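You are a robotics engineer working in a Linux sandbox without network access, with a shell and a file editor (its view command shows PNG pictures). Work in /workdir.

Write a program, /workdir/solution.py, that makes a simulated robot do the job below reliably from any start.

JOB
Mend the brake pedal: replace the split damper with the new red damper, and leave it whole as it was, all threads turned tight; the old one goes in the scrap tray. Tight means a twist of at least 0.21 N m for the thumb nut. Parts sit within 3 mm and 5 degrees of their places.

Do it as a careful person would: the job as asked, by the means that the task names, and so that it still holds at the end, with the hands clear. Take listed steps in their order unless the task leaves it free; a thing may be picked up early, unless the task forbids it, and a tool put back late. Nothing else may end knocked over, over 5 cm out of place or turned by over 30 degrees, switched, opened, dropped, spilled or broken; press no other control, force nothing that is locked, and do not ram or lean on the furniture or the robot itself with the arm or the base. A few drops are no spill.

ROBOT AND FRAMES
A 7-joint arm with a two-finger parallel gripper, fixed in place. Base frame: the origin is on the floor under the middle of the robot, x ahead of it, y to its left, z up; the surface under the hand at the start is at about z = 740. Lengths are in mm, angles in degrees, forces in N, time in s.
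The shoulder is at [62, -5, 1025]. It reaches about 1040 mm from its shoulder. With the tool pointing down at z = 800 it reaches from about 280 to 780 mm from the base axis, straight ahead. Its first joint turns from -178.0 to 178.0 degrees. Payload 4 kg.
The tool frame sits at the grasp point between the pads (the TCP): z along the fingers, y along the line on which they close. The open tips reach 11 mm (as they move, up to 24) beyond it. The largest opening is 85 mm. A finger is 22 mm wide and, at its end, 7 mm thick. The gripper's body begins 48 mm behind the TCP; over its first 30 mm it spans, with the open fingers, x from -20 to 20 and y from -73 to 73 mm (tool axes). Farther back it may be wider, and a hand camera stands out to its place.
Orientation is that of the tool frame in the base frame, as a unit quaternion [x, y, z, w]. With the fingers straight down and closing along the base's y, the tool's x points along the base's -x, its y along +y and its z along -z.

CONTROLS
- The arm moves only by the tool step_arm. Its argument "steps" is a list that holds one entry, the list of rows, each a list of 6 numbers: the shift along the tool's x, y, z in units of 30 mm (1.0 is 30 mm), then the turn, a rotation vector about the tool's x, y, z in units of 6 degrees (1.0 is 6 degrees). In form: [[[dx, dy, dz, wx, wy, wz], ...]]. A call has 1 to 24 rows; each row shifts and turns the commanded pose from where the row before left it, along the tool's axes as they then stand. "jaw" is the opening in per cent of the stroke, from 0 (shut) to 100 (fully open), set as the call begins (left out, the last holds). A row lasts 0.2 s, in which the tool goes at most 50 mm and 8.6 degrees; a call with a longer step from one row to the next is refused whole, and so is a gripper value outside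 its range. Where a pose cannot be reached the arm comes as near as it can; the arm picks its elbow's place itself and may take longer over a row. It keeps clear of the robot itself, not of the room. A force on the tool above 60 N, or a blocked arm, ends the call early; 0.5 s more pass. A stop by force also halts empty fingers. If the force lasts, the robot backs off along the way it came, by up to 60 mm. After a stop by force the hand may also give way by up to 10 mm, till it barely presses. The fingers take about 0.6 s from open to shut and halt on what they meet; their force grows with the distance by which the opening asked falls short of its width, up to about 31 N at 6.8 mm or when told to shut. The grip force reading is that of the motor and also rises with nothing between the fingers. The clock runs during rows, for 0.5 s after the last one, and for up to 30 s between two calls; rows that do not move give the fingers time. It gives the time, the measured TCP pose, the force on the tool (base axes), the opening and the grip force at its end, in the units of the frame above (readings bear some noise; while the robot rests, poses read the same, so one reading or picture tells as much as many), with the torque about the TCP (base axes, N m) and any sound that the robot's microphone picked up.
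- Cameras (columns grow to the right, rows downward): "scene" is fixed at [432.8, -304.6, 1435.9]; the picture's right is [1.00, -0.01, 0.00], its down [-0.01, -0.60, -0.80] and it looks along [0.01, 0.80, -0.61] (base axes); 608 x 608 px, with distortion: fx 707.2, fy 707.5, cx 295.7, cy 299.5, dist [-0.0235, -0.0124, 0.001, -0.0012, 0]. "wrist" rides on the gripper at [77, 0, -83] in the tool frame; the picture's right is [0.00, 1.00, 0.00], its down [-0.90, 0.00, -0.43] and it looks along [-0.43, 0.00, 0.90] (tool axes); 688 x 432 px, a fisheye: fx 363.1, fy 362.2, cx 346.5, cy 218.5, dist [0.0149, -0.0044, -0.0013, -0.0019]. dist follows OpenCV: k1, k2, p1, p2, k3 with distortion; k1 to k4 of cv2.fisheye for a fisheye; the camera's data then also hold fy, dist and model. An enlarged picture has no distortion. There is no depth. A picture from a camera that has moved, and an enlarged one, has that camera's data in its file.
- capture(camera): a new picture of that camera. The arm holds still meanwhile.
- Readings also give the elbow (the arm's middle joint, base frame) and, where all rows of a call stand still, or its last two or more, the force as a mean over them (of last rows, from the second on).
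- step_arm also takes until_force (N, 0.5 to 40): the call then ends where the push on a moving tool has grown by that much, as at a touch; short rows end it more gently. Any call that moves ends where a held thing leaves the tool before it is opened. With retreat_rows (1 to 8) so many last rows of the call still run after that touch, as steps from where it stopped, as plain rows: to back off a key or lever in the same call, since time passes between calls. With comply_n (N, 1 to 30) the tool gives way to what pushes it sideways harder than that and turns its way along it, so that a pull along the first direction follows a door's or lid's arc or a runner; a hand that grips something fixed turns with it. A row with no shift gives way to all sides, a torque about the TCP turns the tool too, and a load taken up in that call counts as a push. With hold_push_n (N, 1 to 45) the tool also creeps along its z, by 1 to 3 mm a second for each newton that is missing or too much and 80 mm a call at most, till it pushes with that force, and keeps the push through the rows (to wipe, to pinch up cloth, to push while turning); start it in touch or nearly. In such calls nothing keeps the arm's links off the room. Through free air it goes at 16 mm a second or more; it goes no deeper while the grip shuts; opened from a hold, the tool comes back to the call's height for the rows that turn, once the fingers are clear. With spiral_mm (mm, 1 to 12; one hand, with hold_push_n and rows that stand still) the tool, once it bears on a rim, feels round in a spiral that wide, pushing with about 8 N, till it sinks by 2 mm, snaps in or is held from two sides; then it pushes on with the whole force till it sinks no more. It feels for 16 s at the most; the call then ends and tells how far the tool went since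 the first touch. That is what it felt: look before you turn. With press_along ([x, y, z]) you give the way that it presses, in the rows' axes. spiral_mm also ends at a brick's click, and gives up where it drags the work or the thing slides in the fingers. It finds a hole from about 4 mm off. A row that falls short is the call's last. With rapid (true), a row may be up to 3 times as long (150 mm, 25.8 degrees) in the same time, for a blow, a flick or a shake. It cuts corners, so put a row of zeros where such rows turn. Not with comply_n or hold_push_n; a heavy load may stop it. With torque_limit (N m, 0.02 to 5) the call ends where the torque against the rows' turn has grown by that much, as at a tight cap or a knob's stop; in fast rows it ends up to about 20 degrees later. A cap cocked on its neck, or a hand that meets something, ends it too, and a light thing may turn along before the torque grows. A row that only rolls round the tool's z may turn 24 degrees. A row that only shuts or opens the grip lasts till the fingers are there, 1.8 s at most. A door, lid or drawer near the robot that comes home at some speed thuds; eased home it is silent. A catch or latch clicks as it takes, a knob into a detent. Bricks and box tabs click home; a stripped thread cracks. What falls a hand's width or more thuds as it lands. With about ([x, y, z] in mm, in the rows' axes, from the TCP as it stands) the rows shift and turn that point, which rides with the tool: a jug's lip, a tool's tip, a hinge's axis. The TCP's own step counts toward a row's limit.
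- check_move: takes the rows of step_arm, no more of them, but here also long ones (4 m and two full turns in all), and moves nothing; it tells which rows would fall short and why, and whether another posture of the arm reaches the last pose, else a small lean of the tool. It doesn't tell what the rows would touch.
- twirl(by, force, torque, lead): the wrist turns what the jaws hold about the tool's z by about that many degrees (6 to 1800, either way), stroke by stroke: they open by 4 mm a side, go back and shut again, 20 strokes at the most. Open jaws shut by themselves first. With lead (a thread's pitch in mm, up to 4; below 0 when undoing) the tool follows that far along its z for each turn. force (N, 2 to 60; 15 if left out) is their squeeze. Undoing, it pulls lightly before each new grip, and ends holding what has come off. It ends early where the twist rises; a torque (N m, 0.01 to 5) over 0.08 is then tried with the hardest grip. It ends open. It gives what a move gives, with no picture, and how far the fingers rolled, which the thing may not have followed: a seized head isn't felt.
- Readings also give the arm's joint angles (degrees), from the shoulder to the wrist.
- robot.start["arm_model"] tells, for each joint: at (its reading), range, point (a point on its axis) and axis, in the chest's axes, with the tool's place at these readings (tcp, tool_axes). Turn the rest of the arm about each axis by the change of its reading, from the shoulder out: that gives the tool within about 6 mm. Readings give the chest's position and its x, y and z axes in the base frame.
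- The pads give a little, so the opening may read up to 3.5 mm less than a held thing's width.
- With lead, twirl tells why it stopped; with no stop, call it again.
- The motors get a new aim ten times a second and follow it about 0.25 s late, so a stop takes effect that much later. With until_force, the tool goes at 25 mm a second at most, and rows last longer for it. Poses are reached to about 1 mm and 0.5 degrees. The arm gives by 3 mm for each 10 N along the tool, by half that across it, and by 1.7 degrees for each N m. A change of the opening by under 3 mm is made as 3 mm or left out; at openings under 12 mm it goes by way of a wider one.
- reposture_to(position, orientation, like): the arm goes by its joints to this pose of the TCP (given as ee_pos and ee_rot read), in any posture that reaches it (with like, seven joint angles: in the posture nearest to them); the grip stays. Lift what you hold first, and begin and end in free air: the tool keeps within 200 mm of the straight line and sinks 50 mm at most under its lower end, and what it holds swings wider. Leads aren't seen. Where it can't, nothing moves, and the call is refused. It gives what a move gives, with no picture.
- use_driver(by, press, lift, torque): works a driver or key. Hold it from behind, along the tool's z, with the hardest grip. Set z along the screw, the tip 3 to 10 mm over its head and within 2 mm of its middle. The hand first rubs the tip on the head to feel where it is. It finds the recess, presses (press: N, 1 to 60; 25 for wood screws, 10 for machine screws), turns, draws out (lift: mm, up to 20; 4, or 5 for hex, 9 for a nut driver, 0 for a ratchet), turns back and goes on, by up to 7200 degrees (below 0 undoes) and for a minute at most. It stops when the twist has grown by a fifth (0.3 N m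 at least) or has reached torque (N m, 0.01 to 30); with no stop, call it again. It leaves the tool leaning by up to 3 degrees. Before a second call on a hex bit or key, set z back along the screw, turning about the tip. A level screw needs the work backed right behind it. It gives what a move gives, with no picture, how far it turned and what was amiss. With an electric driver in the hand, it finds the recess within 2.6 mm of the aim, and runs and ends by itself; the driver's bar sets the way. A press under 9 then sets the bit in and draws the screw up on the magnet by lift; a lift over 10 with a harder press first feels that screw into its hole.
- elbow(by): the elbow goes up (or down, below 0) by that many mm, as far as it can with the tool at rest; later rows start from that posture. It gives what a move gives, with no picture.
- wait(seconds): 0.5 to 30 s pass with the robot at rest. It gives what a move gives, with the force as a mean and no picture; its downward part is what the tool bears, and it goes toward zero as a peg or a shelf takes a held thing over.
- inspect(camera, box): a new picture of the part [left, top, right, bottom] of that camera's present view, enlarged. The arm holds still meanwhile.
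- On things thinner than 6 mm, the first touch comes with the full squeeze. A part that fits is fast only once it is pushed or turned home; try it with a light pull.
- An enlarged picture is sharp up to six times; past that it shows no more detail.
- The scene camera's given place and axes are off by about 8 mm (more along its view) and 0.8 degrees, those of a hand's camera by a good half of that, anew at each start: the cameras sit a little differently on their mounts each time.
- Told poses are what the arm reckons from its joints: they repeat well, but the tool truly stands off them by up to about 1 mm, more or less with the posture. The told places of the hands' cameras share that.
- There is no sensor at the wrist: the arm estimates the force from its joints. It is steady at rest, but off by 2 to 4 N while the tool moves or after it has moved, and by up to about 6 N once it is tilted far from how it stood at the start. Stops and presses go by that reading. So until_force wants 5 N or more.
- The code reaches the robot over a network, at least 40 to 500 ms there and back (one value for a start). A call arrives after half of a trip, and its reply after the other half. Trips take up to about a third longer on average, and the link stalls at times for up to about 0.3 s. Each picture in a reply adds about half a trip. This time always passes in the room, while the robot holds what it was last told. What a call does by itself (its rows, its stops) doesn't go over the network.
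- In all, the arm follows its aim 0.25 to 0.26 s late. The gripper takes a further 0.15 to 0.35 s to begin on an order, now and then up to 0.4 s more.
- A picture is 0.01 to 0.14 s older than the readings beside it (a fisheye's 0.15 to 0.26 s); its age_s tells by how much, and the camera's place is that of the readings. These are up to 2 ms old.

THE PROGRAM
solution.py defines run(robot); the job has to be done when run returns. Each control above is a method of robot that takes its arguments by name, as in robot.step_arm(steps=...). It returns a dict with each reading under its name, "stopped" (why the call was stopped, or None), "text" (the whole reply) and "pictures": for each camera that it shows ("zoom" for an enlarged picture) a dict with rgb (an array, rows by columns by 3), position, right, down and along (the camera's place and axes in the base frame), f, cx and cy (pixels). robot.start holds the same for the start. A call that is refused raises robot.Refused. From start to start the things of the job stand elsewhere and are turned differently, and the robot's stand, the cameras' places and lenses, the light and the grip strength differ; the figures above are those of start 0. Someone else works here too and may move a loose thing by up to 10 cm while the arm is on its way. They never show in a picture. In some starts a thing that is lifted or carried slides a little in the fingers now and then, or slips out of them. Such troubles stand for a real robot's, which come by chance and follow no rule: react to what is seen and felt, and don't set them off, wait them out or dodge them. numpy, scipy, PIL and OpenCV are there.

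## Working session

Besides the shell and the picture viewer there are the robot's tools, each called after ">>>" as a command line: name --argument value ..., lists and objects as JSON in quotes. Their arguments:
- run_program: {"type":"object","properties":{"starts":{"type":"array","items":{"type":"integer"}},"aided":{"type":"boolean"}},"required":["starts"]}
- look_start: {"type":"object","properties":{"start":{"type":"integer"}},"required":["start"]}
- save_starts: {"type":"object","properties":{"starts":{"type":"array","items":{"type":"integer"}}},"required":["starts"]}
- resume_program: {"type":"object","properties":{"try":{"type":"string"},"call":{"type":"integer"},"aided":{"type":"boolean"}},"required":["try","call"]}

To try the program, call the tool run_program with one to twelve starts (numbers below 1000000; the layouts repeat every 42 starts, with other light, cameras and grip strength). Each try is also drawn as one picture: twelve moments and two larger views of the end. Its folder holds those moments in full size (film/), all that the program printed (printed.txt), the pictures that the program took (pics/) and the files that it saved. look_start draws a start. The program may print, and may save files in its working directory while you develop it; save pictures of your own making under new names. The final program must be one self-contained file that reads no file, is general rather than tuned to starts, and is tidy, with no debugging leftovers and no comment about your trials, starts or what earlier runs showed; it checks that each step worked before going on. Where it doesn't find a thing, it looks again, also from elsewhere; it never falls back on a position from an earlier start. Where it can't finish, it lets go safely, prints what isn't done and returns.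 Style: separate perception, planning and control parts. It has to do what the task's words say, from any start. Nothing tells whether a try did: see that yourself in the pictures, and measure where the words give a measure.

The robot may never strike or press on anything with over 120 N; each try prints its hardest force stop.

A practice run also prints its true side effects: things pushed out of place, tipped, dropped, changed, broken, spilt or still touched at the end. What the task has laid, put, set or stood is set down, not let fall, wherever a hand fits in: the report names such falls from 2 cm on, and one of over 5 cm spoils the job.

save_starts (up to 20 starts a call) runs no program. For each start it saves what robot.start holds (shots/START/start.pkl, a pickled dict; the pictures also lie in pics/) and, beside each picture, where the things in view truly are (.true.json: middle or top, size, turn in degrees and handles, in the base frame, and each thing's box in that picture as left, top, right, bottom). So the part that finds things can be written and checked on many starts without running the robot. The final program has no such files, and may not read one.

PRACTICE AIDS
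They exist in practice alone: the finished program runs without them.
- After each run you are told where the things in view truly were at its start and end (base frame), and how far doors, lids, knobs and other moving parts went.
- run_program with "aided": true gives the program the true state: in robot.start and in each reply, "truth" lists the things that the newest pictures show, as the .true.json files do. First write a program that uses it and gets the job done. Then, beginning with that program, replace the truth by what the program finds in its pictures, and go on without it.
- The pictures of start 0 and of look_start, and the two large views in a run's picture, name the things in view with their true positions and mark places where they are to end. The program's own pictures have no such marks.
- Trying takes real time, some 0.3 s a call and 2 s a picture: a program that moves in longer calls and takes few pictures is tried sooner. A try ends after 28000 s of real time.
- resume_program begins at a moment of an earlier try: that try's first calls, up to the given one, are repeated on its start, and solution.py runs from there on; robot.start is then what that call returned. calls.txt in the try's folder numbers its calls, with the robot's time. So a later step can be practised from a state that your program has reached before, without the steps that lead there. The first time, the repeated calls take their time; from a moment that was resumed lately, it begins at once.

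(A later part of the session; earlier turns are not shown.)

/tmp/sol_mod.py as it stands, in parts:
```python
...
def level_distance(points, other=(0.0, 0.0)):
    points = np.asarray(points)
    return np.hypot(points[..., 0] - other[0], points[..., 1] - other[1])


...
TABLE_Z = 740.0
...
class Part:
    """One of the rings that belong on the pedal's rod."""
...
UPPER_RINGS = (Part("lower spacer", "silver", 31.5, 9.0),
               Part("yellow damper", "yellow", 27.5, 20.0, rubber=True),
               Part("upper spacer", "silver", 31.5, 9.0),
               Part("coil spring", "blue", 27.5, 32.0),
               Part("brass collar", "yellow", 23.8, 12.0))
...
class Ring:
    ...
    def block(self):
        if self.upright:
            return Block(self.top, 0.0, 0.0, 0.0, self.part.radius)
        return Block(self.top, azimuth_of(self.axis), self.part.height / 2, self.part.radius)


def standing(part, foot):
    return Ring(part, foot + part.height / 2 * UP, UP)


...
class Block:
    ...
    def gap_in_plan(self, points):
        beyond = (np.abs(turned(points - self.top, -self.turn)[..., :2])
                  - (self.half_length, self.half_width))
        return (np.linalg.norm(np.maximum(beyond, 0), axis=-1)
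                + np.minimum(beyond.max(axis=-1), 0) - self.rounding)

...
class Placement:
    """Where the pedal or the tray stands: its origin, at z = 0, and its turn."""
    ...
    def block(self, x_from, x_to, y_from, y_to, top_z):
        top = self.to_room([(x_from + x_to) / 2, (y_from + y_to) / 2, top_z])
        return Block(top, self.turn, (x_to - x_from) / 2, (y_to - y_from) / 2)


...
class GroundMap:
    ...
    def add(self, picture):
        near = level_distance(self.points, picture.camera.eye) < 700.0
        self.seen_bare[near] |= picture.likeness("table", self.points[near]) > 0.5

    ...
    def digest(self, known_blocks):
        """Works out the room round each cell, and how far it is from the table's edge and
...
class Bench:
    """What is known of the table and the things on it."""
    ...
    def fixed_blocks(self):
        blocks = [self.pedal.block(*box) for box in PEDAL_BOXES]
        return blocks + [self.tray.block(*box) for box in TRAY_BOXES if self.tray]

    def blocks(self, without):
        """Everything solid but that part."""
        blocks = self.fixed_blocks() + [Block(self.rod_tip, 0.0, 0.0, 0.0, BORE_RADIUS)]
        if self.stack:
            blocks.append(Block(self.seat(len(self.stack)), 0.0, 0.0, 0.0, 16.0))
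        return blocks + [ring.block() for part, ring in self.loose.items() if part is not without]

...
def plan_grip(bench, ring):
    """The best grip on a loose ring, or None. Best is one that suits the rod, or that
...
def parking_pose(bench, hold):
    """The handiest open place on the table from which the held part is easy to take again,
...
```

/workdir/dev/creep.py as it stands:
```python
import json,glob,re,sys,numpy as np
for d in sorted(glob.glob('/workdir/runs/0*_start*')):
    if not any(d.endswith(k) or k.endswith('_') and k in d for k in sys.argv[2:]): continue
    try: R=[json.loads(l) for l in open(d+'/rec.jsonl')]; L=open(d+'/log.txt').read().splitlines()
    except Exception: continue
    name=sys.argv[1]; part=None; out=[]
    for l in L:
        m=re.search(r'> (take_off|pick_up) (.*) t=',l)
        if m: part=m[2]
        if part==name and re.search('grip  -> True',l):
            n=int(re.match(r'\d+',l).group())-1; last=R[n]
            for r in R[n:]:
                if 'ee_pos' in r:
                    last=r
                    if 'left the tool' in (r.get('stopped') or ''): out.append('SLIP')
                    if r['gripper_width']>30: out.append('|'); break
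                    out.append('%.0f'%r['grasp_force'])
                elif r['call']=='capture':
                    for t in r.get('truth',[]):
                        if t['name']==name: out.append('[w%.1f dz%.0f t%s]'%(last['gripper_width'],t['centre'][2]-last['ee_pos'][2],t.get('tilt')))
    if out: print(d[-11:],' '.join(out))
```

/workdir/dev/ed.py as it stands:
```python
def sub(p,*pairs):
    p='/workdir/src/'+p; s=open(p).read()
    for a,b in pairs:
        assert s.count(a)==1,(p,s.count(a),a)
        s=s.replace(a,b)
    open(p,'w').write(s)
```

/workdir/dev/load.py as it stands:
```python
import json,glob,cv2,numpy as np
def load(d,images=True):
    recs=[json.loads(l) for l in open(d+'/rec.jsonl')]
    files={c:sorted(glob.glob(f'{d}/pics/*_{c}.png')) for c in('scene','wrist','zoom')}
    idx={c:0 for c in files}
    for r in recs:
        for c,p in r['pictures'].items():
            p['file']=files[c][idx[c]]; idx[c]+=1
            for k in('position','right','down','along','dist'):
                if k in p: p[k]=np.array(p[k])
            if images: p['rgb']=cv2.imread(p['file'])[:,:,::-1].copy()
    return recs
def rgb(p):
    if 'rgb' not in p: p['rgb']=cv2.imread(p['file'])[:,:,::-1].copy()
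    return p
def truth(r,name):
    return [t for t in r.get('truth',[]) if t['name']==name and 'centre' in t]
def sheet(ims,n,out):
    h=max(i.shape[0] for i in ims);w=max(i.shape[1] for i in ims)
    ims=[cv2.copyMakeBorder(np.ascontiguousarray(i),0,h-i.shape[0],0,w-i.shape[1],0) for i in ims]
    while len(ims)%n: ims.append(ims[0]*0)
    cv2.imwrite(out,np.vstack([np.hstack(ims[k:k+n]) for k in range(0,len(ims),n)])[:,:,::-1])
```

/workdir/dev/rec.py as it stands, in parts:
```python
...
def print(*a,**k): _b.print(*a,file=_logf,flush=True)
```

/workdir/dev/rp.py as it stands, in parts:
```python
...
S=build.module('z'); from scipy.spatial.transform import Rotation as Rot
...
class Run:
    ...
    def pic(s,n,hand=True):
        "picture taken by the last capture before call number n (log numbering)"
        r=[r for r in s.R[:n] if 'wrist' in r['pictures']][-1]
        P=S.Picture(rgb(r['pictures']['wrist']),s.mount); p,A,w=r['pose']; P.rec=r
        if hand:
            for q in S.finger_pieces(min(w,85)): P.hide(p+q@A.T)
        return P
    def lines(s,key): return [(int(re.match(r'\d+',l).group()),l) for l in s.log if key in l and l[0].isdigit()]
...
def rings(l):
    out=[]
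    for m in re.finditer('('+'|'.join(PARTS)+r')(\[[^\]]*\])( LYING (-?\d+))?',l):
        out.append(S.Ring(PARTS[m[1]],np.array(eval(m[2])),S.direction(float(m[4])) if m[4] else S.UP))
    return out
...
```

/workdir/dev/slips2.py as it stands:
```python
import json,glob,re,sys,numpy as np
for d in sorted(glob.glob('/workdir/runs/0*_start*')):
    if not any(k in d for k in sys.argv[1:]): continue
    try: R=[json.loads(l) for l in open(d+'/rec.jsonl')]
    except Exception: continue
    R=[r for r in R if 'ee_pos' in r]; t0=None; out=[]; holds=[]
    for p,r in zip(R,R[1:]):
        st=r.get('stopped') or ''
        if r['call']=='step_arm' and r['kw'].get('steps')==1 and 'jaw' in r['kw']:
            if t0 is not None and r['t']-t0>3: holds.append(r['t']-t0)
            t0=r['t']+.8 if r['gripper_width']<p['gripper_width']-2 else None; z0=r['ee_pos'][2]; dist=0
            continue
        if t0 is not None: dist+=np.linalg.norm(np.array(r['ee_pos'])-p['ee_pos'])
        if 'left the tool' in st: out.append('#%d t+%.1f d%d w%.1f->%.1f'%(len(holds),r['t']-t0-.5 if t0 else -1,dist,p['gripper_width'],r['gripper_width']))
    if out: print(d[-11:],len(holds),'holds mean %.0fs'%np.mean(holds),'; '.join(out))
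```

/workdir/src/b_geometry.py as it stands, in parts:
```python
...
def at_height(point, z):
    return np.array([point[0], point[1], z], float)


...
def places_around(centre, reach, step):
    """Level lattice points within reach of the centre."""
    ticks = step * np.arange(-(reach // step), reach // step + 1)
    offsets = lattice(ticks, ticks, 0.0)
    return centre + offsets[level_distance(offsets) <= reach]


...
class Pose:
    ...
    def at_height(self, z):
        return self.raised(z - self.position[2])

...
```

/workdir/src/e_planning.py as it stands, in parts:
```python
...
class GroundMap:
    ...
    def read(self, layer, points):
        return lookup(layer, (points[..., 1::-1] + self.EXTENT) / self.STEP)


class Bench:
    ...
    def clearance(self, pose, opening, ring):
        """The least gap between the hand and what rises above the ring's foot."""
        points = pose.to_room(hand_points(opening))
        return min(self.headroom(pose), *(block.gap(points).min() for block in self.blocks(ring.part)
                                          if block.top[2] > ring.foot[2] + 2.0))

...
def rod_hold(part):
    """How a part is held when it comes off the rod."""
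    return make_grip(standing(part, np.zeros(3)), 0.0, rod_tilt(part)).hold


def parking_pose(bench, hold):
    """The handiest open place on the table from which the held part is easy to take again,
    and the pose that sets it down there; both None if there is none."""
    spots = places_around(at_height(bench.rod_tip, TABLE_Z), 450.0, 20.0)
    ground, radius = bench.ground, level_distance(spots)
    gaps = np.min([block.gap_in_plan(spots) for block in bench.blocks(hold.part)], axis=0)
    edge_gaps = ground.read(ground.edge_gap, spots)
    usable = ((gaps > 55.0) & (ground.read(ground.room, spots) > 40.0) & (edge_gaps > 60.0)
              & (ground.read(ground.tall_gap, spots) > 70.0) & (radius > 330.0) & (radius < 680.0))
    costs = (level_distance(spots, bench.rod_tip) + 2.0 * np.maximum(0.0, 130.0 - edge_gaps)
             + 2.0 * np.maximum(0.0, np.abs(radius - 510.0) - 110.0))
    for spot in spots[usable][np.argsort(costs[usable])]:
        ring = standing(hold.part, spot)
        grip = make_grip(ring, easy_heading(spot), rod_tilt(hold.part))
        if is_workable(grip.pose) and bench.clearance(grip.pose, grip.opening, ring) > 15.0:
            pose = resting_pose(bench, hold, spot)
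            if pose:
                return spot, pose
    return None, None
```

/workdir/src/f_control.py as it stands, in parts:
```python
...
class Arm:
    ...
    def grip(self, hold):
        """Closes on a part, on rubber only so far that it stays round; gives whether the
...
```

>>> run_program --starts '[1,4,6,7,8,9,12,14,18,19,21,22]' --aided true

```text
start 1: the program ran to its end; ended at 1037 s after 381 calls; force stops 0; side effects: none; picture: runs/030_start1/film.png
truly, at the start (base frame, mm): brake pedal middle [183.0, 652.0, 820.0], turned -41.0 degrees; red damper middle [366.0, 240.0, 750.0], turned -56.0 degrees; spacer middle [265.0, 582.0, 810.0], turned -41.0 degrees; yellow damper middle [265.0, 582.0, 825.0], turned -41.0 degrees; spacer middle [265.0, 582.0, 839.0], turned -41.0 degrees; coil spring middle [265.0, 582.0, 860.0], turned -41.0 degrees; brass collar middle [265.0, 582.0, 882.0], turned -41.0 degrees; thumb nut middle [265.0, 582.0, 895.0], turned -41.0 degrees; split damper middle [265.0, 582.0, 796.0], turned -41.0 degrees; scrap tray top [505.0, 361.0, 744.0], turned 81.0 degrees
truly, at the end (base frame, mm): brake pedal middle [183.0, 652.0, 820.0], turned -40.0 degrees; red damper middle [266.0, 582.0, 796.0], turned -39.0 degrees; spacer middle [265.0, 582.0, 810.0], turned -46.0 degrees; yellow damper middle [266.0, 582.0, 825.0], turned -42.0 degrees; spacer middle [265.0, 583.0, 839.0], turned -42.0 degrees; coil spring middle [265.0, 583.0, 860.0], turned -41.0 degrees; brass collar middle [266.0, 582.0, 882.0], turned -41.0 degrees; thumb nut middle [265.0, 582.0, 895.0], turned -65.0 degrees; split damper middle [505.0, 362.0, 754.0], turned -87.0 degrees; scrap tray top [505.0, 361.0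, 744.0], turned 81.0 degrees; scrap tray middle [505.0, 361.0, 752.0], turned 81.0 degrees
The brake pedal is mended.

start 4: the program ran to its end; ended at 1274 s after 468 calls; force stops 0; side effects: none; picture: runs/030_start4/film.png
truly, at the start (base frame, mm): brake pedal middle [318.0, 430.0, 820.0], turned -61.0 degrees; red damper middle [396.0, 239.0, 750.0], turned -23.0 degrees; spacer middle [371.0, 336.0, 810.0], turned -61.0 degrees; yellow damper middle [371.0, 336.0, 825.0], turned -61.0 degrees; spacer middle [371.0, 336.0, 839.0], turned -61.0 degrees; coil spring middle [371.0, 336.0, 860.0], turned -61.0 degrees; brass collar middle [371.0, 336.0, 882.0], turned -61.0 degrees; thumb nut middle [371.0, 336.0, 895.0], turned -61.0 degrees; split damper middle [371.0, 336.0, 796.0], turned -61.0 degrees; scrap tray top [566.0, 226.0, 744.0], turned -45.0 degrees; scrap tray middle [566.0, 226.0, 752.0], turned -45.0 degrees
truly, at the end (base frame, mm): brake pedal middle [318.0, 430.0, 820.0], turned -61.0 degrees; red damper middle [372.0, 335.0, 796.0], turned -19.0 degrees; spacer middle [371.0, 335.0, 810.0], turned -70.0 degrees; yellow damper middle [372.0, 336.0, 825.0], turned -70.0 degrees; spacer middle [372.0, 336.0, 839.0], turned -70.0 degrees; coil spring middle [371.0, 336.0, 860.0], turned -61.0 degrees; brass collar middle [371.0, 335.0, 882.0], turned -69.0 degrees; thumb nut middle [371.0, 336.0, 895.0], turned -82.0 degrees; split damper middle [566.0, 230.0, 754.0], turned -101.0 degrees; scrap tray top [566.0, 226.0, 744.0], turned -45.0 degrees; scrap tray middle [566.0, 226.0, 752.0], turned -45.0 degrees
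Trying again: the yellow damper slipped out of the fingers.
Trying again: the lower spacer has shifted in the fingers.
Trying again: the upper spacer slipped out of the fingers.
Trying again: the upper spacer has shifted in the fingers.
The brake pedal is mended.

start 6: the program ran to its end; ended at 1133 s after 424 calls; force stops 0; side effects: none; picture: runs/030_start6/film.png
truly, at the start (base frame, mm): brake pedal middle [208.0, 597.0, 820.0], turned -21.0 degrees; red damper middle [437.0, 262.0, 750.0], turned -39.0 degrees; spacer middle [309.0, 558.0, 810.0], turned -21.0 degrees; yellow damper middle [309.0, 558.0, 825.0], turned -21.0 degrees; spacer middle [309.0, 558.0, 839.0], turned -21.0 degrees; coil spring middle [309.0, 558.0, 860.0], turned -21.0 degrees; brass collar middle [309.0, 558.0, 882.0], turned -21.0 degrees; thumb nut middle [309.0, 558.0, 895.0], turned -21.0 degrees; split damper middle [309.0, 558.0, 796.0], turned -21.0 degrees; scrap tray top [296.0, 280.0, 744.0], turned 12.0 degrees
truly, at the end (base frame, mm): brake pedal middle [208.0, 597.0, 820.0], turned -21.0 degrees; red damper middle [310.0, 558.0, 796.0], turned -11.0 degrees; spacer middle [310.0, 558.0, 810.0], turned -18.0 degrees; yellow damper middle [310.0, 558.0, 825.0], turned -18.0 degrees; spacer middle [310.0, 558.0, 839.0], turned -18.0 degrees; coil spring middle [310.0, 559.0, 860.0], turned -20.0 degrees; brass collar middle [310.0, 558.0, 882.0], turned -19.0 degrees; thumb nut middle [309.0, 558.0, 895.0], turned -36.0 degrees; split damper middle [297.0, 281.0, 754.0], turned -16.0 degrees; scrap tray top [296.0, 280.0, 744.0], turned 12.0 degrees; scrap tray middle [296.0, 280.0, 752.0], turned 12.0 degrees
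Trying again: the split damper slipped out of the fingers.
Trying again: the split damper slipped out of the fingers.
The brake pedal is mended.

start 7: the program ran to its end; ended at 1192 s after 382 calls; force stops 0; side effects: none; picture: runs/030_start7/film.png
truly, at the start (base frame, mm): brake pedal middle [186.0, 585.0, 820.0], turned -43.0 degrees; red damper middle [364.0, 317.0, 750.0], turned -45.0 degrees; spacer middle [266.0, 512.0, 810.0], turned -43.0 degrees; yellow damper middle [266.0, 512.0, 825.0], turned -43.0 degrees; spacer middle [266.0, 512.0, 839.0], turned -43.0 degrees; coil spring middle [266.0, 512.0, 860.0], turned -43.0 degrees; brass collar middle [266.0, 512.0, 882.0], turned -43.0 degrees; thumb nut middle [266.0, 512.0, 895.0], turned -43.0 degrees; split damper middle [266.0, 512.0, 796.0], turned -43.0 degrees; scrap tray top [509.0, 383.0, 744.0], turned 93.0 degrees
truly, at the end (base frame, mm): brake pedal middle [187.0, 585.0, 820.0], turned -43.0 degrees; spacer middle [266.0, 512.0, 810.0], turned -44.0 degrees; spacer middle [266.0, 512.0, 839.0], turned -44.0 degrees; coil spring middle [266.0, 512.0, 860.0], turned -43.0 degrees; thumb nut middle [266.0, 512.0, 895.0], turned -66.0 degrees; split damper middle [507.0, 384.0, 754.0], turned -84.0 degrees; scrap tray top [509.0, 383.0, 744.0], turned 93.0 degrees; scrap tray middle [509.0, 383.0, 752.0], turned 93.0 degrees
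The brake pedal is mended.

start 8: the program ran to its end; ended at 1016 s after 383 calls; force stops 0; side effects: none; picture: runs/030_start8/film.png
truly, at the start (base frame, mm): brake pedal middle [533.0, 126.0, 820.0], turned -95.0 degrees; red damper middle [443.0, -76.0, 750.0], turned -80.0 degrees; spacer middle [523.0, 18.0, 810.0], turned -95.0 degrees; yellow damper middle [523.0, 18.0, 825.0], turned -95.0 degrees; spacer middle [523.0, 18.0, 839.0], turned -95.0 degrees; coil spring middle [523.0, 18.0, 860.0], turned -95.0 degrees; brass collar middle [523.0, 18.0, 882.0], turned -95.0 degrees; thumb nut middle [523.0, 18.0, 895.0], turned -95.0 degrees; split damper middle [523.0, 18.0, 796.0], turned -95.0 degrees; scrap tray top [510.0, -240.0, 744.0], turned -90.0 degrees
truly, at the end (base frame, mm): brake pedal middle [533.0, 126.0, 820.0], turned -95.0 degrees; red damper middle [524.0, 18.0, 796.0], turned -77.0 degrees; spacer middle [524.0, 18.0, 810.0], turned 177.0 degrees; yellow damper middle [524.0, 18.0, 825.0], turned -95.0 degrees; spacer middle [524.0, 18.0, 839.0], turned -95.0 degrees; coil spring middle [524.0, 18.0, 860.0], turned -96.0 degrees; brass collar middle [524.0, 17.0, 882.0], turned -95.0 degrees; thumb nut middle [523.0, 18.0, 895.0], turned -108.0 degrees; split damper middle [511.0, -239.0, 754.0], turned -137.0 degrees; scrap tray top [510.0, -240.0, 744.0], turned -90.0 degrees
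Trying again: the lower spacer slipped out of the fingers.
The brake pedal is mended.

start 9: the program ran to its end; ended at 1097 s after 403 calls; force stops 0; side effects: none; picture: runs/030_start9/film.png
truly, at the start (base frame, mm): brake pedal middle [313.0, 565.0, 820.0], turned -43.0 degrees; red damper middle [428.0, 228.0, 750.0], turned -31.0 degrees; spacer middle [392.0, 491.0, 810.0], turned -43.0 degrees; yellow damper middle [392.0, 491.0, 825.0], turned -43.0 degrees; spacer middle [392.0, 491.0, 839.0], turned -43.0 degrees; coil spring middle [392.0, 491.0, 860.0], turned -43.0 degrees; brass collar middle [392.0, 491.0, 882.0], turned -43.0 degrees; thumb nut middle [392.0, 491.0, 895.0], turned -43.0 degrees; split damper middle [392.0, 491.0, 796.0], turned -43.0 degrees; scrap tray top [279.0, 362.0, 744.0], turned -120.0 degrees; scrap tray middle [279.0, 362.0, 752.0], turned -120.0 degrees; leaflet middle [530.0, 615.0, 873.0], turned -38.0 degrees
truly, at the end (base frame, mm): brake pedal middle [313.0, 565.0, 820.0], turned -43.0 degrees; red damper middle [393.0, 491.0, 796.0], turned -16.0 degrees; spacer middle [393.0, 491.0, 810.0], turned -42.0 degrees; yellow damper middle [393.0, 491.0, 825.0], turned -43.0 degrees; spacer middle [393.0, 492.0, 839.0], turned -42.0 degrees; coil spring middle [393.0, 491.0, 860.0], turned -43.0 degrees; brass collar middle [393.0, 492.0, 882.0], turned -43.0 degrees; thumb nut middle [392.0, 491.0, 895.0], turned -60.0 degrees; split damper middle [276.0, 363.0, 754.0], turned -30.0 degrees; scrap tray top [279.0, 362.0, 744.0], turned -120.0 degrees; scrap tray middle [279.0, 362.0, 752.0], turned -120.0 degrees; leaflet middle [530.0, 615.0, 873.0], turned -38.0 degrees
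The brake pedal is mended.

start 12: the program ran to its end; ended at 455 s after 141 calls; force stops 0; side effects: none; picture: runs/030_start12/film.png
truly, at the start (base frame, mm): brake pedal middle [315.0, 542.0, 820.0], turned -3.0 degrees; red damper middle [345.0, 372.0, 750.0], turned -46.0 degrees; spacer middle [423.0, 536.0, 810.0], turned -3.0 degrees; yellow damper middle [423.0, 536.0, 825.0], turned -3.0 degrees; spacer middle [423.0, 536.0, 839.0], turned -3.0 degrees; coil spring middle [423.0, 536.0, 860.0], turned -3.0 degrees; brass collar middle [423.0, 536.0, 882.0], turned -3.0 degrees; thumb nut middle [423.0, 536.0, 895.0], turned -3.0 degrees; split damper middle [423.0, 536.0, 796.0], turned -3.0 degrees; scrap tray top [506.0, 274.0, 744.0], turned -50.0 degrees
truly, at the end (base frame, mm): brake pedal middle [315.0, 542.0, 820.0], turned -3.0 degrees; red damper middle [345.0, 372.0, 750.0], turned -46.0 degrees; spacer middle [424.0, 537.0, 810.0], turned -2.0 degrees; yellow damper middle [565.0, 137.0, 750.0], turned -36.0 degrees; spacer middle [604.0, 197.0, 744.0], turned -36.0 degrees; coil spring middle [305.0, 437.0, 756.0], turned 5.0 degrees; brass collar middle [464.0, 417.0, 746.0], turned -12.0 degrees; thumb nut middle [384.0, 436.0, 747.0], turned 5.0 degrees; split damper middle [424.0, 537.0, 796.0], turned -2.0 degrees; scrap tray top [506.0, 274.0, 744.0], turned -50.0 degrees; scrap tray middle [506.0, 274.0, 752.0], turned -50.0 degrees
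Stopping: there is no room to put the lower spacer down.
Not done: the split damper is not in the scrap tray; the red damper is not on the rod; the yellow damper is not on the rod; the upper spacer is not on the rod; the coil spring is not on the rod; the brass collar is not on the rod; the thumb nut is not on the rod; the thumb nut has not been tightened.

start 14: the program ran to its end; ended at 1169 s after 391 calls; force stops 0; side effects: none; picture: runs/030_start14/film.png
truly, at the start (base frame, mm): brake pedal middle [226.0, 565.0, 820.0], turned -24.0 degrees; red damper middle [446.0, 337.0, 750.0], turned -39.0 degrees; spacer middle [325.0, 522.0, 810.0], turned -24.0 degrees; yellow damper middle [325.0, 522.0, 825.0], turned -24.0 degrees; spacer middle [325.0, 522.0, 839.0], turned -24.0 degrees; coil spring middle [325.0, 522.0, 860.0], turned -24.0 degrees; brass collar middle [325.0, 522.0, 882.0], turned -24.0 degrees; thumb nut middle [325.0, 522.0, 895.0], turned -24.0 degrees; split damper middle [325.0, 522.0, 796.0], turned -24.0 degrees; scrap tray top [566.0, 226.0, 744.0], turned -45.0 degrees; scrap tray middle [566.0, 226.0, 752.0], turned -45.0 degrees; leaflet middle [630.0, 556.0, 873.0], turned -36.0 degrees
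truly, at the end (base frame, mm): brake pedal middle [226.0, 565.0, 820.0], turned -24.0 degrees; red damper middle [326.0, 521.0, 796.0], turned -21.0 degrees; spacer middle [326.0, 522.0, 810.0], turned -22.0 degrees; yellow damper middle [326.0, 522.0, 825.0], turned -21.0 degrees; spacer middle [326.0, 522.0, 839.0], turned -23.0 degrees; coil spring middle [326.0, 522.0, 860.0], turned -23.0 degrees; brass collar middle [326.0, 522.0, 882.0], turned -22.0 degrees; thumb nut middle [325.0, 522.0, 895.0], turned -36.0 degrees; split damper middle [565.0, 226.0, 754.0], turned -73.0 degrees; scrap tray top [566.0, 226.0, 744.0], turned -45.0 degrees; scrap tray middle [566.0, 226.0, 752.0], turned -45.0 degrees; leaflet middle [630.0, 556.0, 873.0], turned -36.0 degrees
The brake pedal is mended.

start 18: the program ran to its end; ended at 1220 s after 442 calls; force stops 0; side effects: none; picture: runs/030_start18/film.png
truly, at the start (base frame, mm): brake pedal middle [255.0, 588.0, 820.0], turned -7.0 degrees; red damper middle [325.0, 316.0, 750.0], turned -36.0 degrees; spacer middle [363.0, 574.0, 810.0], turned -7.0 degrees; yellow damper middle [363.0, 574.0, 825.0], turned -7.0 degrees; spacer middle [363.0, 574.0, 839.0], turned -7.0 degrees; coil spring middle [363.0, 574.0, 860.0], turned -7.0 degrees; brass collar middle [363.0, 574.0, 882.0], turned -7.0 degrees; thumb nut middle [363.0, 574.0, 895.0], turned -7.0 degrees; split damper middle [363.0, 574.0, 796.0], turned -7.0 degrees; scrap tray top [243.0, 309.0, 744.0], turned -52.0 degrees; scrap tray middle [243.0, 309.0, 752.0], turned -52.0 degrees
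truly, at the end (base frame, mm): brake pedal middle [256.0, 588.0, 820.0], turned -7.0 degrees; red damper middle [364.0, 574.0, 796.0], turned 58.0 degrees; spacer middle [364.0, 574.0, 810.0], turned -20.0 degrees; yellow damper middle [363.0, 575.0, 825.0], turned -8.0 degrees; spacer middle [363.0, 575.0, 839.0], turned -8.0 degrees; coil spring middle [363.0, 575.0, 860.0], turned -8.0 degrees; brass collar middle [363.0, 575.0, 882.0], turned -8.0 degrees; thumb nut middle [363.0, 574.0, 895.0], turned -33.0 degrees; split damper middle [245.0, 311.0, 754.0], turned -8.0 degrees; scrap tray top [247.0, 310.0, 744.0], turned -53.0 degrees; scrap tray middle [247.0, 310.0, 752.0], turned -53.0 degrees
Trying again: the fingers did not close on the red damper.
Trying again: the fingers did not close on the lower spacer.
The brake pedal is mended.

start 19: the program ran to its end; ended at 1099 s after 386 calls; force stops 0; side effects: none; picture: runs/030_start19/film.png
truly, at the start (base frame, mm): brake pedal middle [79.0, 643.0, 820.0], turned -28.0 degrees; red damper middle [239.0, 299.0, 750.0], turned -28.0 degrees; spacer middle [174.0, 592.0, 810.0], turned -28.0 degrees; yellow damper middle [174.0, 592.0, 825.0], turned -28.0 degrees; spacer middle [174.0, 592.0, 839.0], turned -28.0 degrees; coil spring middle [174.0, 592.0, 860.0], turned -28.0 degrees; brass collar middle [174.0, 592.0, 882.0], turned -28.0 degrees; thumb nut middle [174.0, 592.0, 895.0], turned -28.0 degrees; split damper middle [174.0, 592.0, 796.0], turned -28.0 degrees; scrap tray top [315.0, 220.0, 744.0], turned -180.0 degrees
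truly, at the end (base frame, mm): brake pedal middle [79.0, 643.0, 820.0], turned -28.0 degrees; red damper middle [175.0, 592.0, 796.0], turned -24.0 degrees; spacer middle [175.0, 592.0, 810.0], turned -33.0 degrees; yellow damper middle [175.0, 592.0, 825.0], turned -29.0 degrees; spacer middle [174.0, 592.0, 839.0], turned -34.0 degrees; coil spring middle [175.0, 592.0, 860.0], turned -35.0 degrees; brass collar middle [175.0, 592.0, 882.0], turned -29.0 degrees; thumb nut middle [174.0, 592.0, 895.0], turned -56.0 degrees; split damper middle [314.0, 220.0, 754.0], turned -58.0 degrees; scrap tray top [315.0, 220.0, 744.0], turned -180.0 degrees; leaflet middle [420.0, 649.0, 873.0], turned -49.0 degrees
The brake pedal is mended.

start 21: the program ran to its end; ended at 1182 s after 391 calls; force stops 0; side effects: none; picture: runs/030_start21/film.png
truly, at the start (base frame, mm): brake pedal middle [240.0, 639.0, 820.0], turned -72.0 degrees; red damper middle [339.0, 218.0, 750.0], turned -58.0 degrees; spacer middle [273.0, 536.0, 810.0], turned -72.0 degrees; yellow damper middle [273.0, 536.0, 825.0], turned -72.0 degrees; spacer middle [273.0, 536.0, 839.0], turned -72.0 degrees; coil spring middle [273.0, 536.0, 860.0], turned -72.0 degrees; brass collar middle [273.0, 536.0, 882.0], turned -72.0 degrees; thumb nut middle [273.0, 536.0, 895.0], turned -72.0 degrees; split damper middle [273.0, 536.0, 796.0], turned -72.0 degrees; scrap tray top [418.0, 333.0, 744.0], turned 112.0 degrees
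truly, at the end (base frame, mm): brake pedal middle [240.0, 638.0, 820.0], turned -72.0 degrees; red damper middle [274.0, 536.0, 796.0], turned -52.0 degrees; spacer middle [274.0, 536.0, 810.0], turned -72.0 degrees; yellow damper middle [274.0, 536.0, 825.0], turned -72.0 degrees; spacer middle [274.0, 536.0, 839.0], turned -72.0 degrees; coil spring middle [274.0, 536.0, 860.0], turned -72.0 degrees; brass collar middle [274.0, 536.0, 882.0], turned -52.0 degrees; thumb nut middle [274.0, 536.0, 895.0], turned -99.0 degrees; split damper middle [417.0, 322.0, 754.0], turned -82.0 degrees; scrap tray top [418.0, 333.0, 744.0], turned 112.0 degrees; scrap tray middle [418.0, 333.0, 752.0], turned 112.0 degrees
Trying again: the fingers did not close on the brass collar.
The brake pedal is mended.

start 22: the program ran to its end; ended at 1050 s after 390 calls; force stops 0; side effects: none; picture: runs/030_start22/film.png
truly, at the start (base frame, mm): brake pedal middle [218.0, 647.0, 820.0], turned -15.0 degrees; red damper middle [274.0, 351.0, 750.0], turned -47.0 degrees; spacer middle [322.0, 619.0, 810.0], turned -15.0 degrees; yellow damper middle [322.0, 619.0, 825.0], turned -15.0 degrees; spacer middle [322.0, 619.0, 839.0], turned -15.0 degrees; coil spring middle [322.0, 619.0, 860.0], turned -15.0 degrees; brass collar middle [322.0, 619.0, 882.0], turned -15.0 degrees; thumb nut middle [322.0, 619.0, 895.0], turned -15.0 degrees; split damper middle [322.0, 619.0, 796.0], turned -15.0 degrees; scrap tray top [474.0, 437.0, 744.0], turned -108.0 degrees; scrap tray middle [474.0, 437.0, 752.0], turned -108.0 degrees
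truly, at the end (base frame, mm): brake pedal middle [218.0, 647.0, 820.0], turned -15.0 degrees; red damper middle [323.0, 619.0, 796.0], turned -53.0 degrees; spacer middle [323.0, 619.0, 810.0], turned -17.0 degrees; yellow damper middle [323.0, 619.0, 825.0], turned -17.0 degrees; spacer middle [323.0, 619.0, 839.0], turned -15.0 degrees; coil spring middle [323.0, 619.0, 860.0], turned -15.0 degrees; brass collar middle [323.0, 619.0, 882.0], turned -15.0 degrees; thumb nut middle [322.0, 619.0, 895.0], turned -33.0 degrees; split damper middle [473.0, 438.0, 754.0], turned -171.0 degrees; scrap tray top [474.0, 437.0, 744.0], turned -108.0 degrees; scrap tray middle [474.0, 437.0, 752.0], turned -108.0 degrees
The brake pedal is mended.
```

```bash
cd /workdir
grep -n "is_bare\|parking_pose" runs/030_start12/log.txt | cut -c1-120 | tail -16; python dev/slips.py 030_; python dev/slips2.py 030_; python dev/creep.py "split damper" 030_start6 | cut -c1-250; cat dev/t_plan.py | head -40
```

```text
48:37   parking_pose  -> ([384.02, 435.78, 740.0], P[384.0, 435.8, 765.2] sw65 t0) 
50:39   is_bare [384.02, 435.78, 740.0] -> True 
76:61   parking_pose  -> ([463.41, 416.26, 740.0], P[466.0, 407.9, 766.9] sw65 t40) 
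78:63   is_bare [463.41, 416.26, 740.0] -> True 
101:81   parking_pose  -> ([304.14, 435.83, 740.0], P[309.0, 427.4, 769.3] sw65 t40) 
103:83   is_bare [304.14, 435.83, 740.0] -> True 
126:101   parking_pose  -> ([603.72, 195.57, 740.0], P[602.7, 187.7, 766.1] sw65 t40) 
128:103   is_bare [603.72, 195.57, 740.0] -> True 
151:122   parking_pose  -> ([564.0, 135.57, 740.0], P[562.1, 126.0, 767.8] sw65 t40) 
153:124   is_bare [564.0, 135.57, 740.0] -> True 
176:142   parking_pose  -> (None, None) 
/030_start4     yellow damper sight_rod from [375 326 844] at [375 326 920] row 16 of 22 went  222 
/030_start4     upper spacer  sight_rod from [178 391 766] at [178 391 825] row 6: of 6 went    9 
/030_start6     split damper  sight_rod from [314 550 815] at [314 550 850] row 8: of 24 went  270 
/030_start6     split damper  set_down  from [302 274 792] at [302 274 769] row 17 of 17 went    9 
/030_start8     lower spacer  set_down  from [498  62 950] at [406 190 825] row 15 of 15 went   43 
/030_start4 17 holds mean 19s #3 t+3.5 d75 w27.5->25.3; #7 t+0.4 d0 w26.9->26.9; #11 t+2.0 d58 w31.7->0.0
/030_start6 14 holds mean 18s #5 t+1.5 d35 w26.9->25.7; #6 t+19.2 d505 w26.5->26.5
/030_start8 13 holds mean 18s #4 t+10.4 d377 w32.1->0.0
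/030_start6 4 SLIP 0 | 2 3 3 3 3 3 [w26.5 dz-19 t0] SLIP 3 |
from t_calib import *
S=build.module('e'); import importlib; importlib.reload(S)
ims=[]
for d in ['runs/015_start%d'%i for i in (0,9,15,20,25,38,3,13)]+['runs/014_start5']:
    R=pictures(d); T={t['name']:t for t in R[0]['truth'] if 'centre' in t}; tt=[t for t in R[0]['truth'] if 'top' in t][0]; rod=np.array(T['thumb nut']['centre']); red=np.array(T['red damper']['centre'])
    B=S.Bench(); B.pedal=S.Placement(S.at_height(rod,0),T['brake pedal']['yaw']); B.tray=S.Placement(S.at_height(tt['top'],0),tt['yaw'])
    t0=time.time()
    Ps=[pic(r) for r in R if r.get('label') in('survey','calib') and r['call']=='capture']
    for P in Ps: B.ground.add(P)
    B.ground.digest(B.fixed_blocks()); t1=time.time()
    B.stack=[]
    ring=S.Ring(S.RED_DAMPER,red,S.UP if '25' not in d else S.direction(147.)); B.loose[S.RED_DAMPER]=ring
    g=S.plan_grip(B,ring); t2=time.time()
    print(d,'map %.1fs grip %.1fs'%(t1-t0,t2-t1),g and (round(g.pose.swing),g.pose.tilt,g.opening,g.suits_rod,round(B.clearance(g.pose,g.opening,ring),1)),len(S.calibration_views(B.rod_tip)))
    G=B.ground; im=np.zeros(G.room.shape+(3,),np.uint8); im[G.edge_gap>0]=(90,90,90); im[G.room>0]=(60,140,80); im[G.tall_gap==0]=(255,255,255)
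    for b in B.blocks(None): im[b.gap_in_plan(G.points)<0]=(0,0,200)
    for p in [S.NUT,*S.UPPER_RINGS[::-1]]:
        sp=next(S.parking_spots(B,p),None)
        if sp is None: print('no spot'); continue
        B.loose[p]=S.standing(p,sp); im[B.loose[p].block().gap_in_plan(G.points)<0]=(255,255,0)
    g=S.plan_grip(B,ring); print('   after parking',g and (round(g.pose.swing),g.pose.tilt,g.opening,g.suits_rod),'%.1fs'%(time.time()-t2))
    im[ring.block().gap_in_plan(G.points)<0]=(255,0,0); im[238:243,238:243]=255
    ims.append(cv2.resize(im[::-1,::-1][:300,:340],None,fx=1.5,fy=1.5,interpolation=cv2.INTER_NEAREST))
sheet(ims,3,'view/a.png')
```

```bash
cd /workdir && cat > dev/t_room.py <<'E'
from rp import *
from sol_mod import *
def bench_of(d,upto=9999):
    R=Run(d); B=S.Bench()
    pl=lambda l:(lambda m:S.Placement(np.array([*eval(m[1]),0.]),float(m[2])))(re.search(r'Pl(\[.*?\]) (-?[\d.]+)',l))
    sc=lambda l:float(re.search(r'([\d.]+)\) *$',l)[1])
    B.pedal=pl(max([l for n,l in R.lines('find_pedal') if 'Pl' in l],key=sc)); B.tray=pl([l for n,l in R.lines('find_tray') if 'Pl' in l and sc(l)>.68][-1])
    n0=R.lines('> put_aside')[0][0]
    for r in R.R[1:upto]:
        if 'wrist' in r['pictures'] and r['n']<n0: B.ground.add(R.pic(r['n']+1))
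    B.ground.digest(B.fixed_blocks()); B.stack=[]
    B.loose[S.RED_DAMPER]=rings([l for n,l in R.lines('find red damper') if n<=n0][-1].split('->')[1])[0]
    return B
if __name__=='__main__':
  ims=[]
  for d in sys.argv[1:]:
    B=bench_of(d); G=B.ground; im=np.zeros(G.room.shape+(3,),np.uint8); im[G.edge_gap>0]=(90,90,90); im[G.room>0]=(60,140,80); im[G.tall_gap==0]=(255,255,255)
    for b in B.blocks(None): im[b.gap_in_plan(G.points)<0]=(0,0,200)
    k=0; t=time.time(); ds=[]
    for p in [S.NUT,*S.UPPER_RINGS[::-1],S.SPLIT_DAMPER]+[S.Part('x','red',27.5,20.) for _ in range(3)]:
        sp,_=S.parking_pose(B,S.rod_hold(p))
        if sp is None: break
        k+=1; ds.append(int(S.level_distance(sp,B.rod_tip))); B.loose[p]=S.standing(p,sp); im[B.loose[p].block().gap_in_plan(G.points)<0]=(255,255,0)
    print(d,k,ds,'%.0fs'%(time.time()-t),[getattr(S.plan_grip(B,r),'suits_rod',None) for r in B.loose.values()].count(True))
    im[B.loose[S.RED_DAMPER].block().gap_in_plan(G.points)<0]=(255,0,0); im[238:243,238:243]=255
    ims.append(cv2.resize(im[::-1,::-1][40:280,30:310],None,fx=1.3,fy=1.3,interpolation=cv2.INTER_NEAREST))
  sheet(ims,4,'/tmp/a.png')
E
python dev/t_room.py 030_start12 030_start9 030_start18 030_start22
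```

```text
030_start12 4 [107, 126, 156, 402] 0s 5
030_start9 10 [128, 141, 180, 196, 200, 228, 197, 247, 260, 266] 0s 11
030_start18 10 [101, 134, 141, 181, 205, 215, 247, 277, 286, 272] 0s 11
030_start22 10 [101, 128, 170, 189, 240, 212, 310, 357, 263, 241] 0s 11
```

View /tmp/a.png

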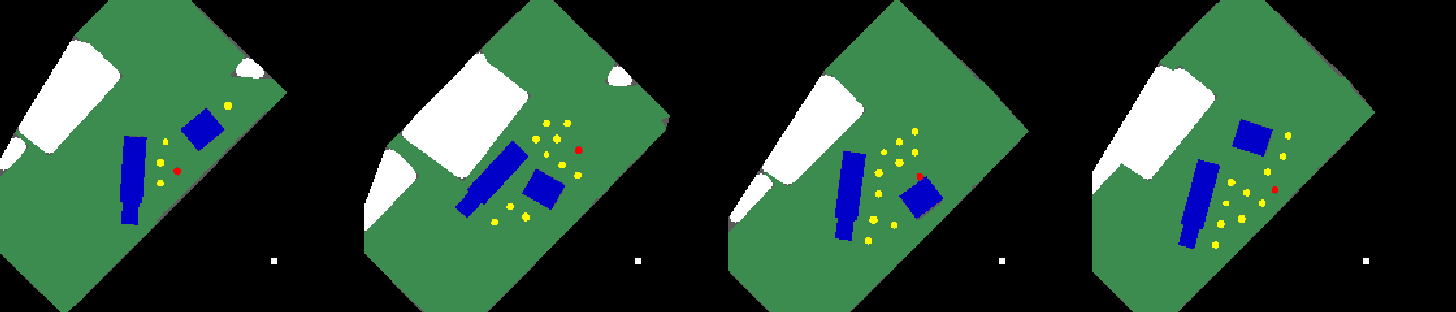

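```bash
cd /workdir && python - <<'E'
import sys; sys.path.insert(0,'dev')
from ed import sub
sub('e_planning.py',
('''    spots = places_around(at_height(bench.rod_tip, TABLE_Z), 450.0, 20.0)
    ground, radius = bench.ground, level_distance(spots)
''','''    spots = places_around(at_height(bench.rod_tip, TABLE_Z), 600.0, 15.0)
    ground = bench.ground
'''),
('''    usable = ((gaps > 55.0) & (ground.read(ground.room, spots) > 40.0) & (edge_gaps > 60.0)
              & (ground.read(ground.tall_gap, spots) > 70.0) & (radius > 330.0) & (radius < 680.0))
    costs = (level_distance(spots, bench.rod_tip) + 2.0 * np.maximum(0.0, 130.0 - edge_gaps)
             + 2.0 * np.maximum(0.0, np.abs(radius - 510.0) - 110.0))
''','''    usable = ((gaps > 48.0) & (ground.read(ground.room, spots) > 40.0) & (edge_gaps > 45.0)
              & (ground.read(ground.tall_gap, spots) > 70.0))
    costs = (level_distance(spots, bench.rod_tip) + 2.0 * np.maximum(0.0, 130.0 - edge_gaps)
             + 2.0 * np.maximum(0.0, np.abs(level_distance(spots) - 510.0) - 110.0)
             + 8.0 * np.maximum(0.0, 56.0 - gaps))
'''),
('''bench.clearance(grip.pose, grip.opening, ring) > 15.0:
            pose = resting_pose''','''bench.clearance(grip.pose, grip.opening, ring) > 12.0:
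            pose = resting_pose'''))
E
python dev/t_room.py 030_start12 030_start9 030_start18 030_start22 030_start1 030_start7 030_start21 028_start10 028_start24 027_start30 027_start38 030_start8
```

```text
030_start12 10 [105, 117, 141, 174, 192, 123, 389, 120, 265, 212] 1s 11
030_start9 10 [117, 135, 165, 181, 195, 218, 229, 234, 261, 261] 0s 11
030_start18 10 [106, 127, 134, 180, 187, 208, 244, 247, 258, 281] 1s 11
030_start22 10 [106, 127, 175, 175, 165, 240, 201, 294, 244, 114] 1s 11
030_start1 10 [109, 117, 108, 142, 180, 150, 222, 180, 156, 208] 0s 11
030_start7 10 [117, 142, 135, 108, 106, 135, 120, 123, 283, 340] 1s 11
030_start21 10 [105, 117, 120, 138, 154, 171, 171, 105, 183, 210] 0s 11
028_start10 10 [100, 134, 150, 182, 192, 214, 242, 240, 154, 288] 1s 11
028_start24 10 [105, 129, 154, 171, 197, 201, 221, 154, 275, 234] 1s 11
027_start30 10 [106, 120, 138, 171, 167, 210, 210, 183, 234, 258] 0s 11
027_start38 10 [114, 114, 165, 180, 181, 241, 249, 226, 258, 187] 1s 11
030_start8 10 [105, 109, 120, 129, 148, 183, 190, 161, 248, 249] 0s 11
```

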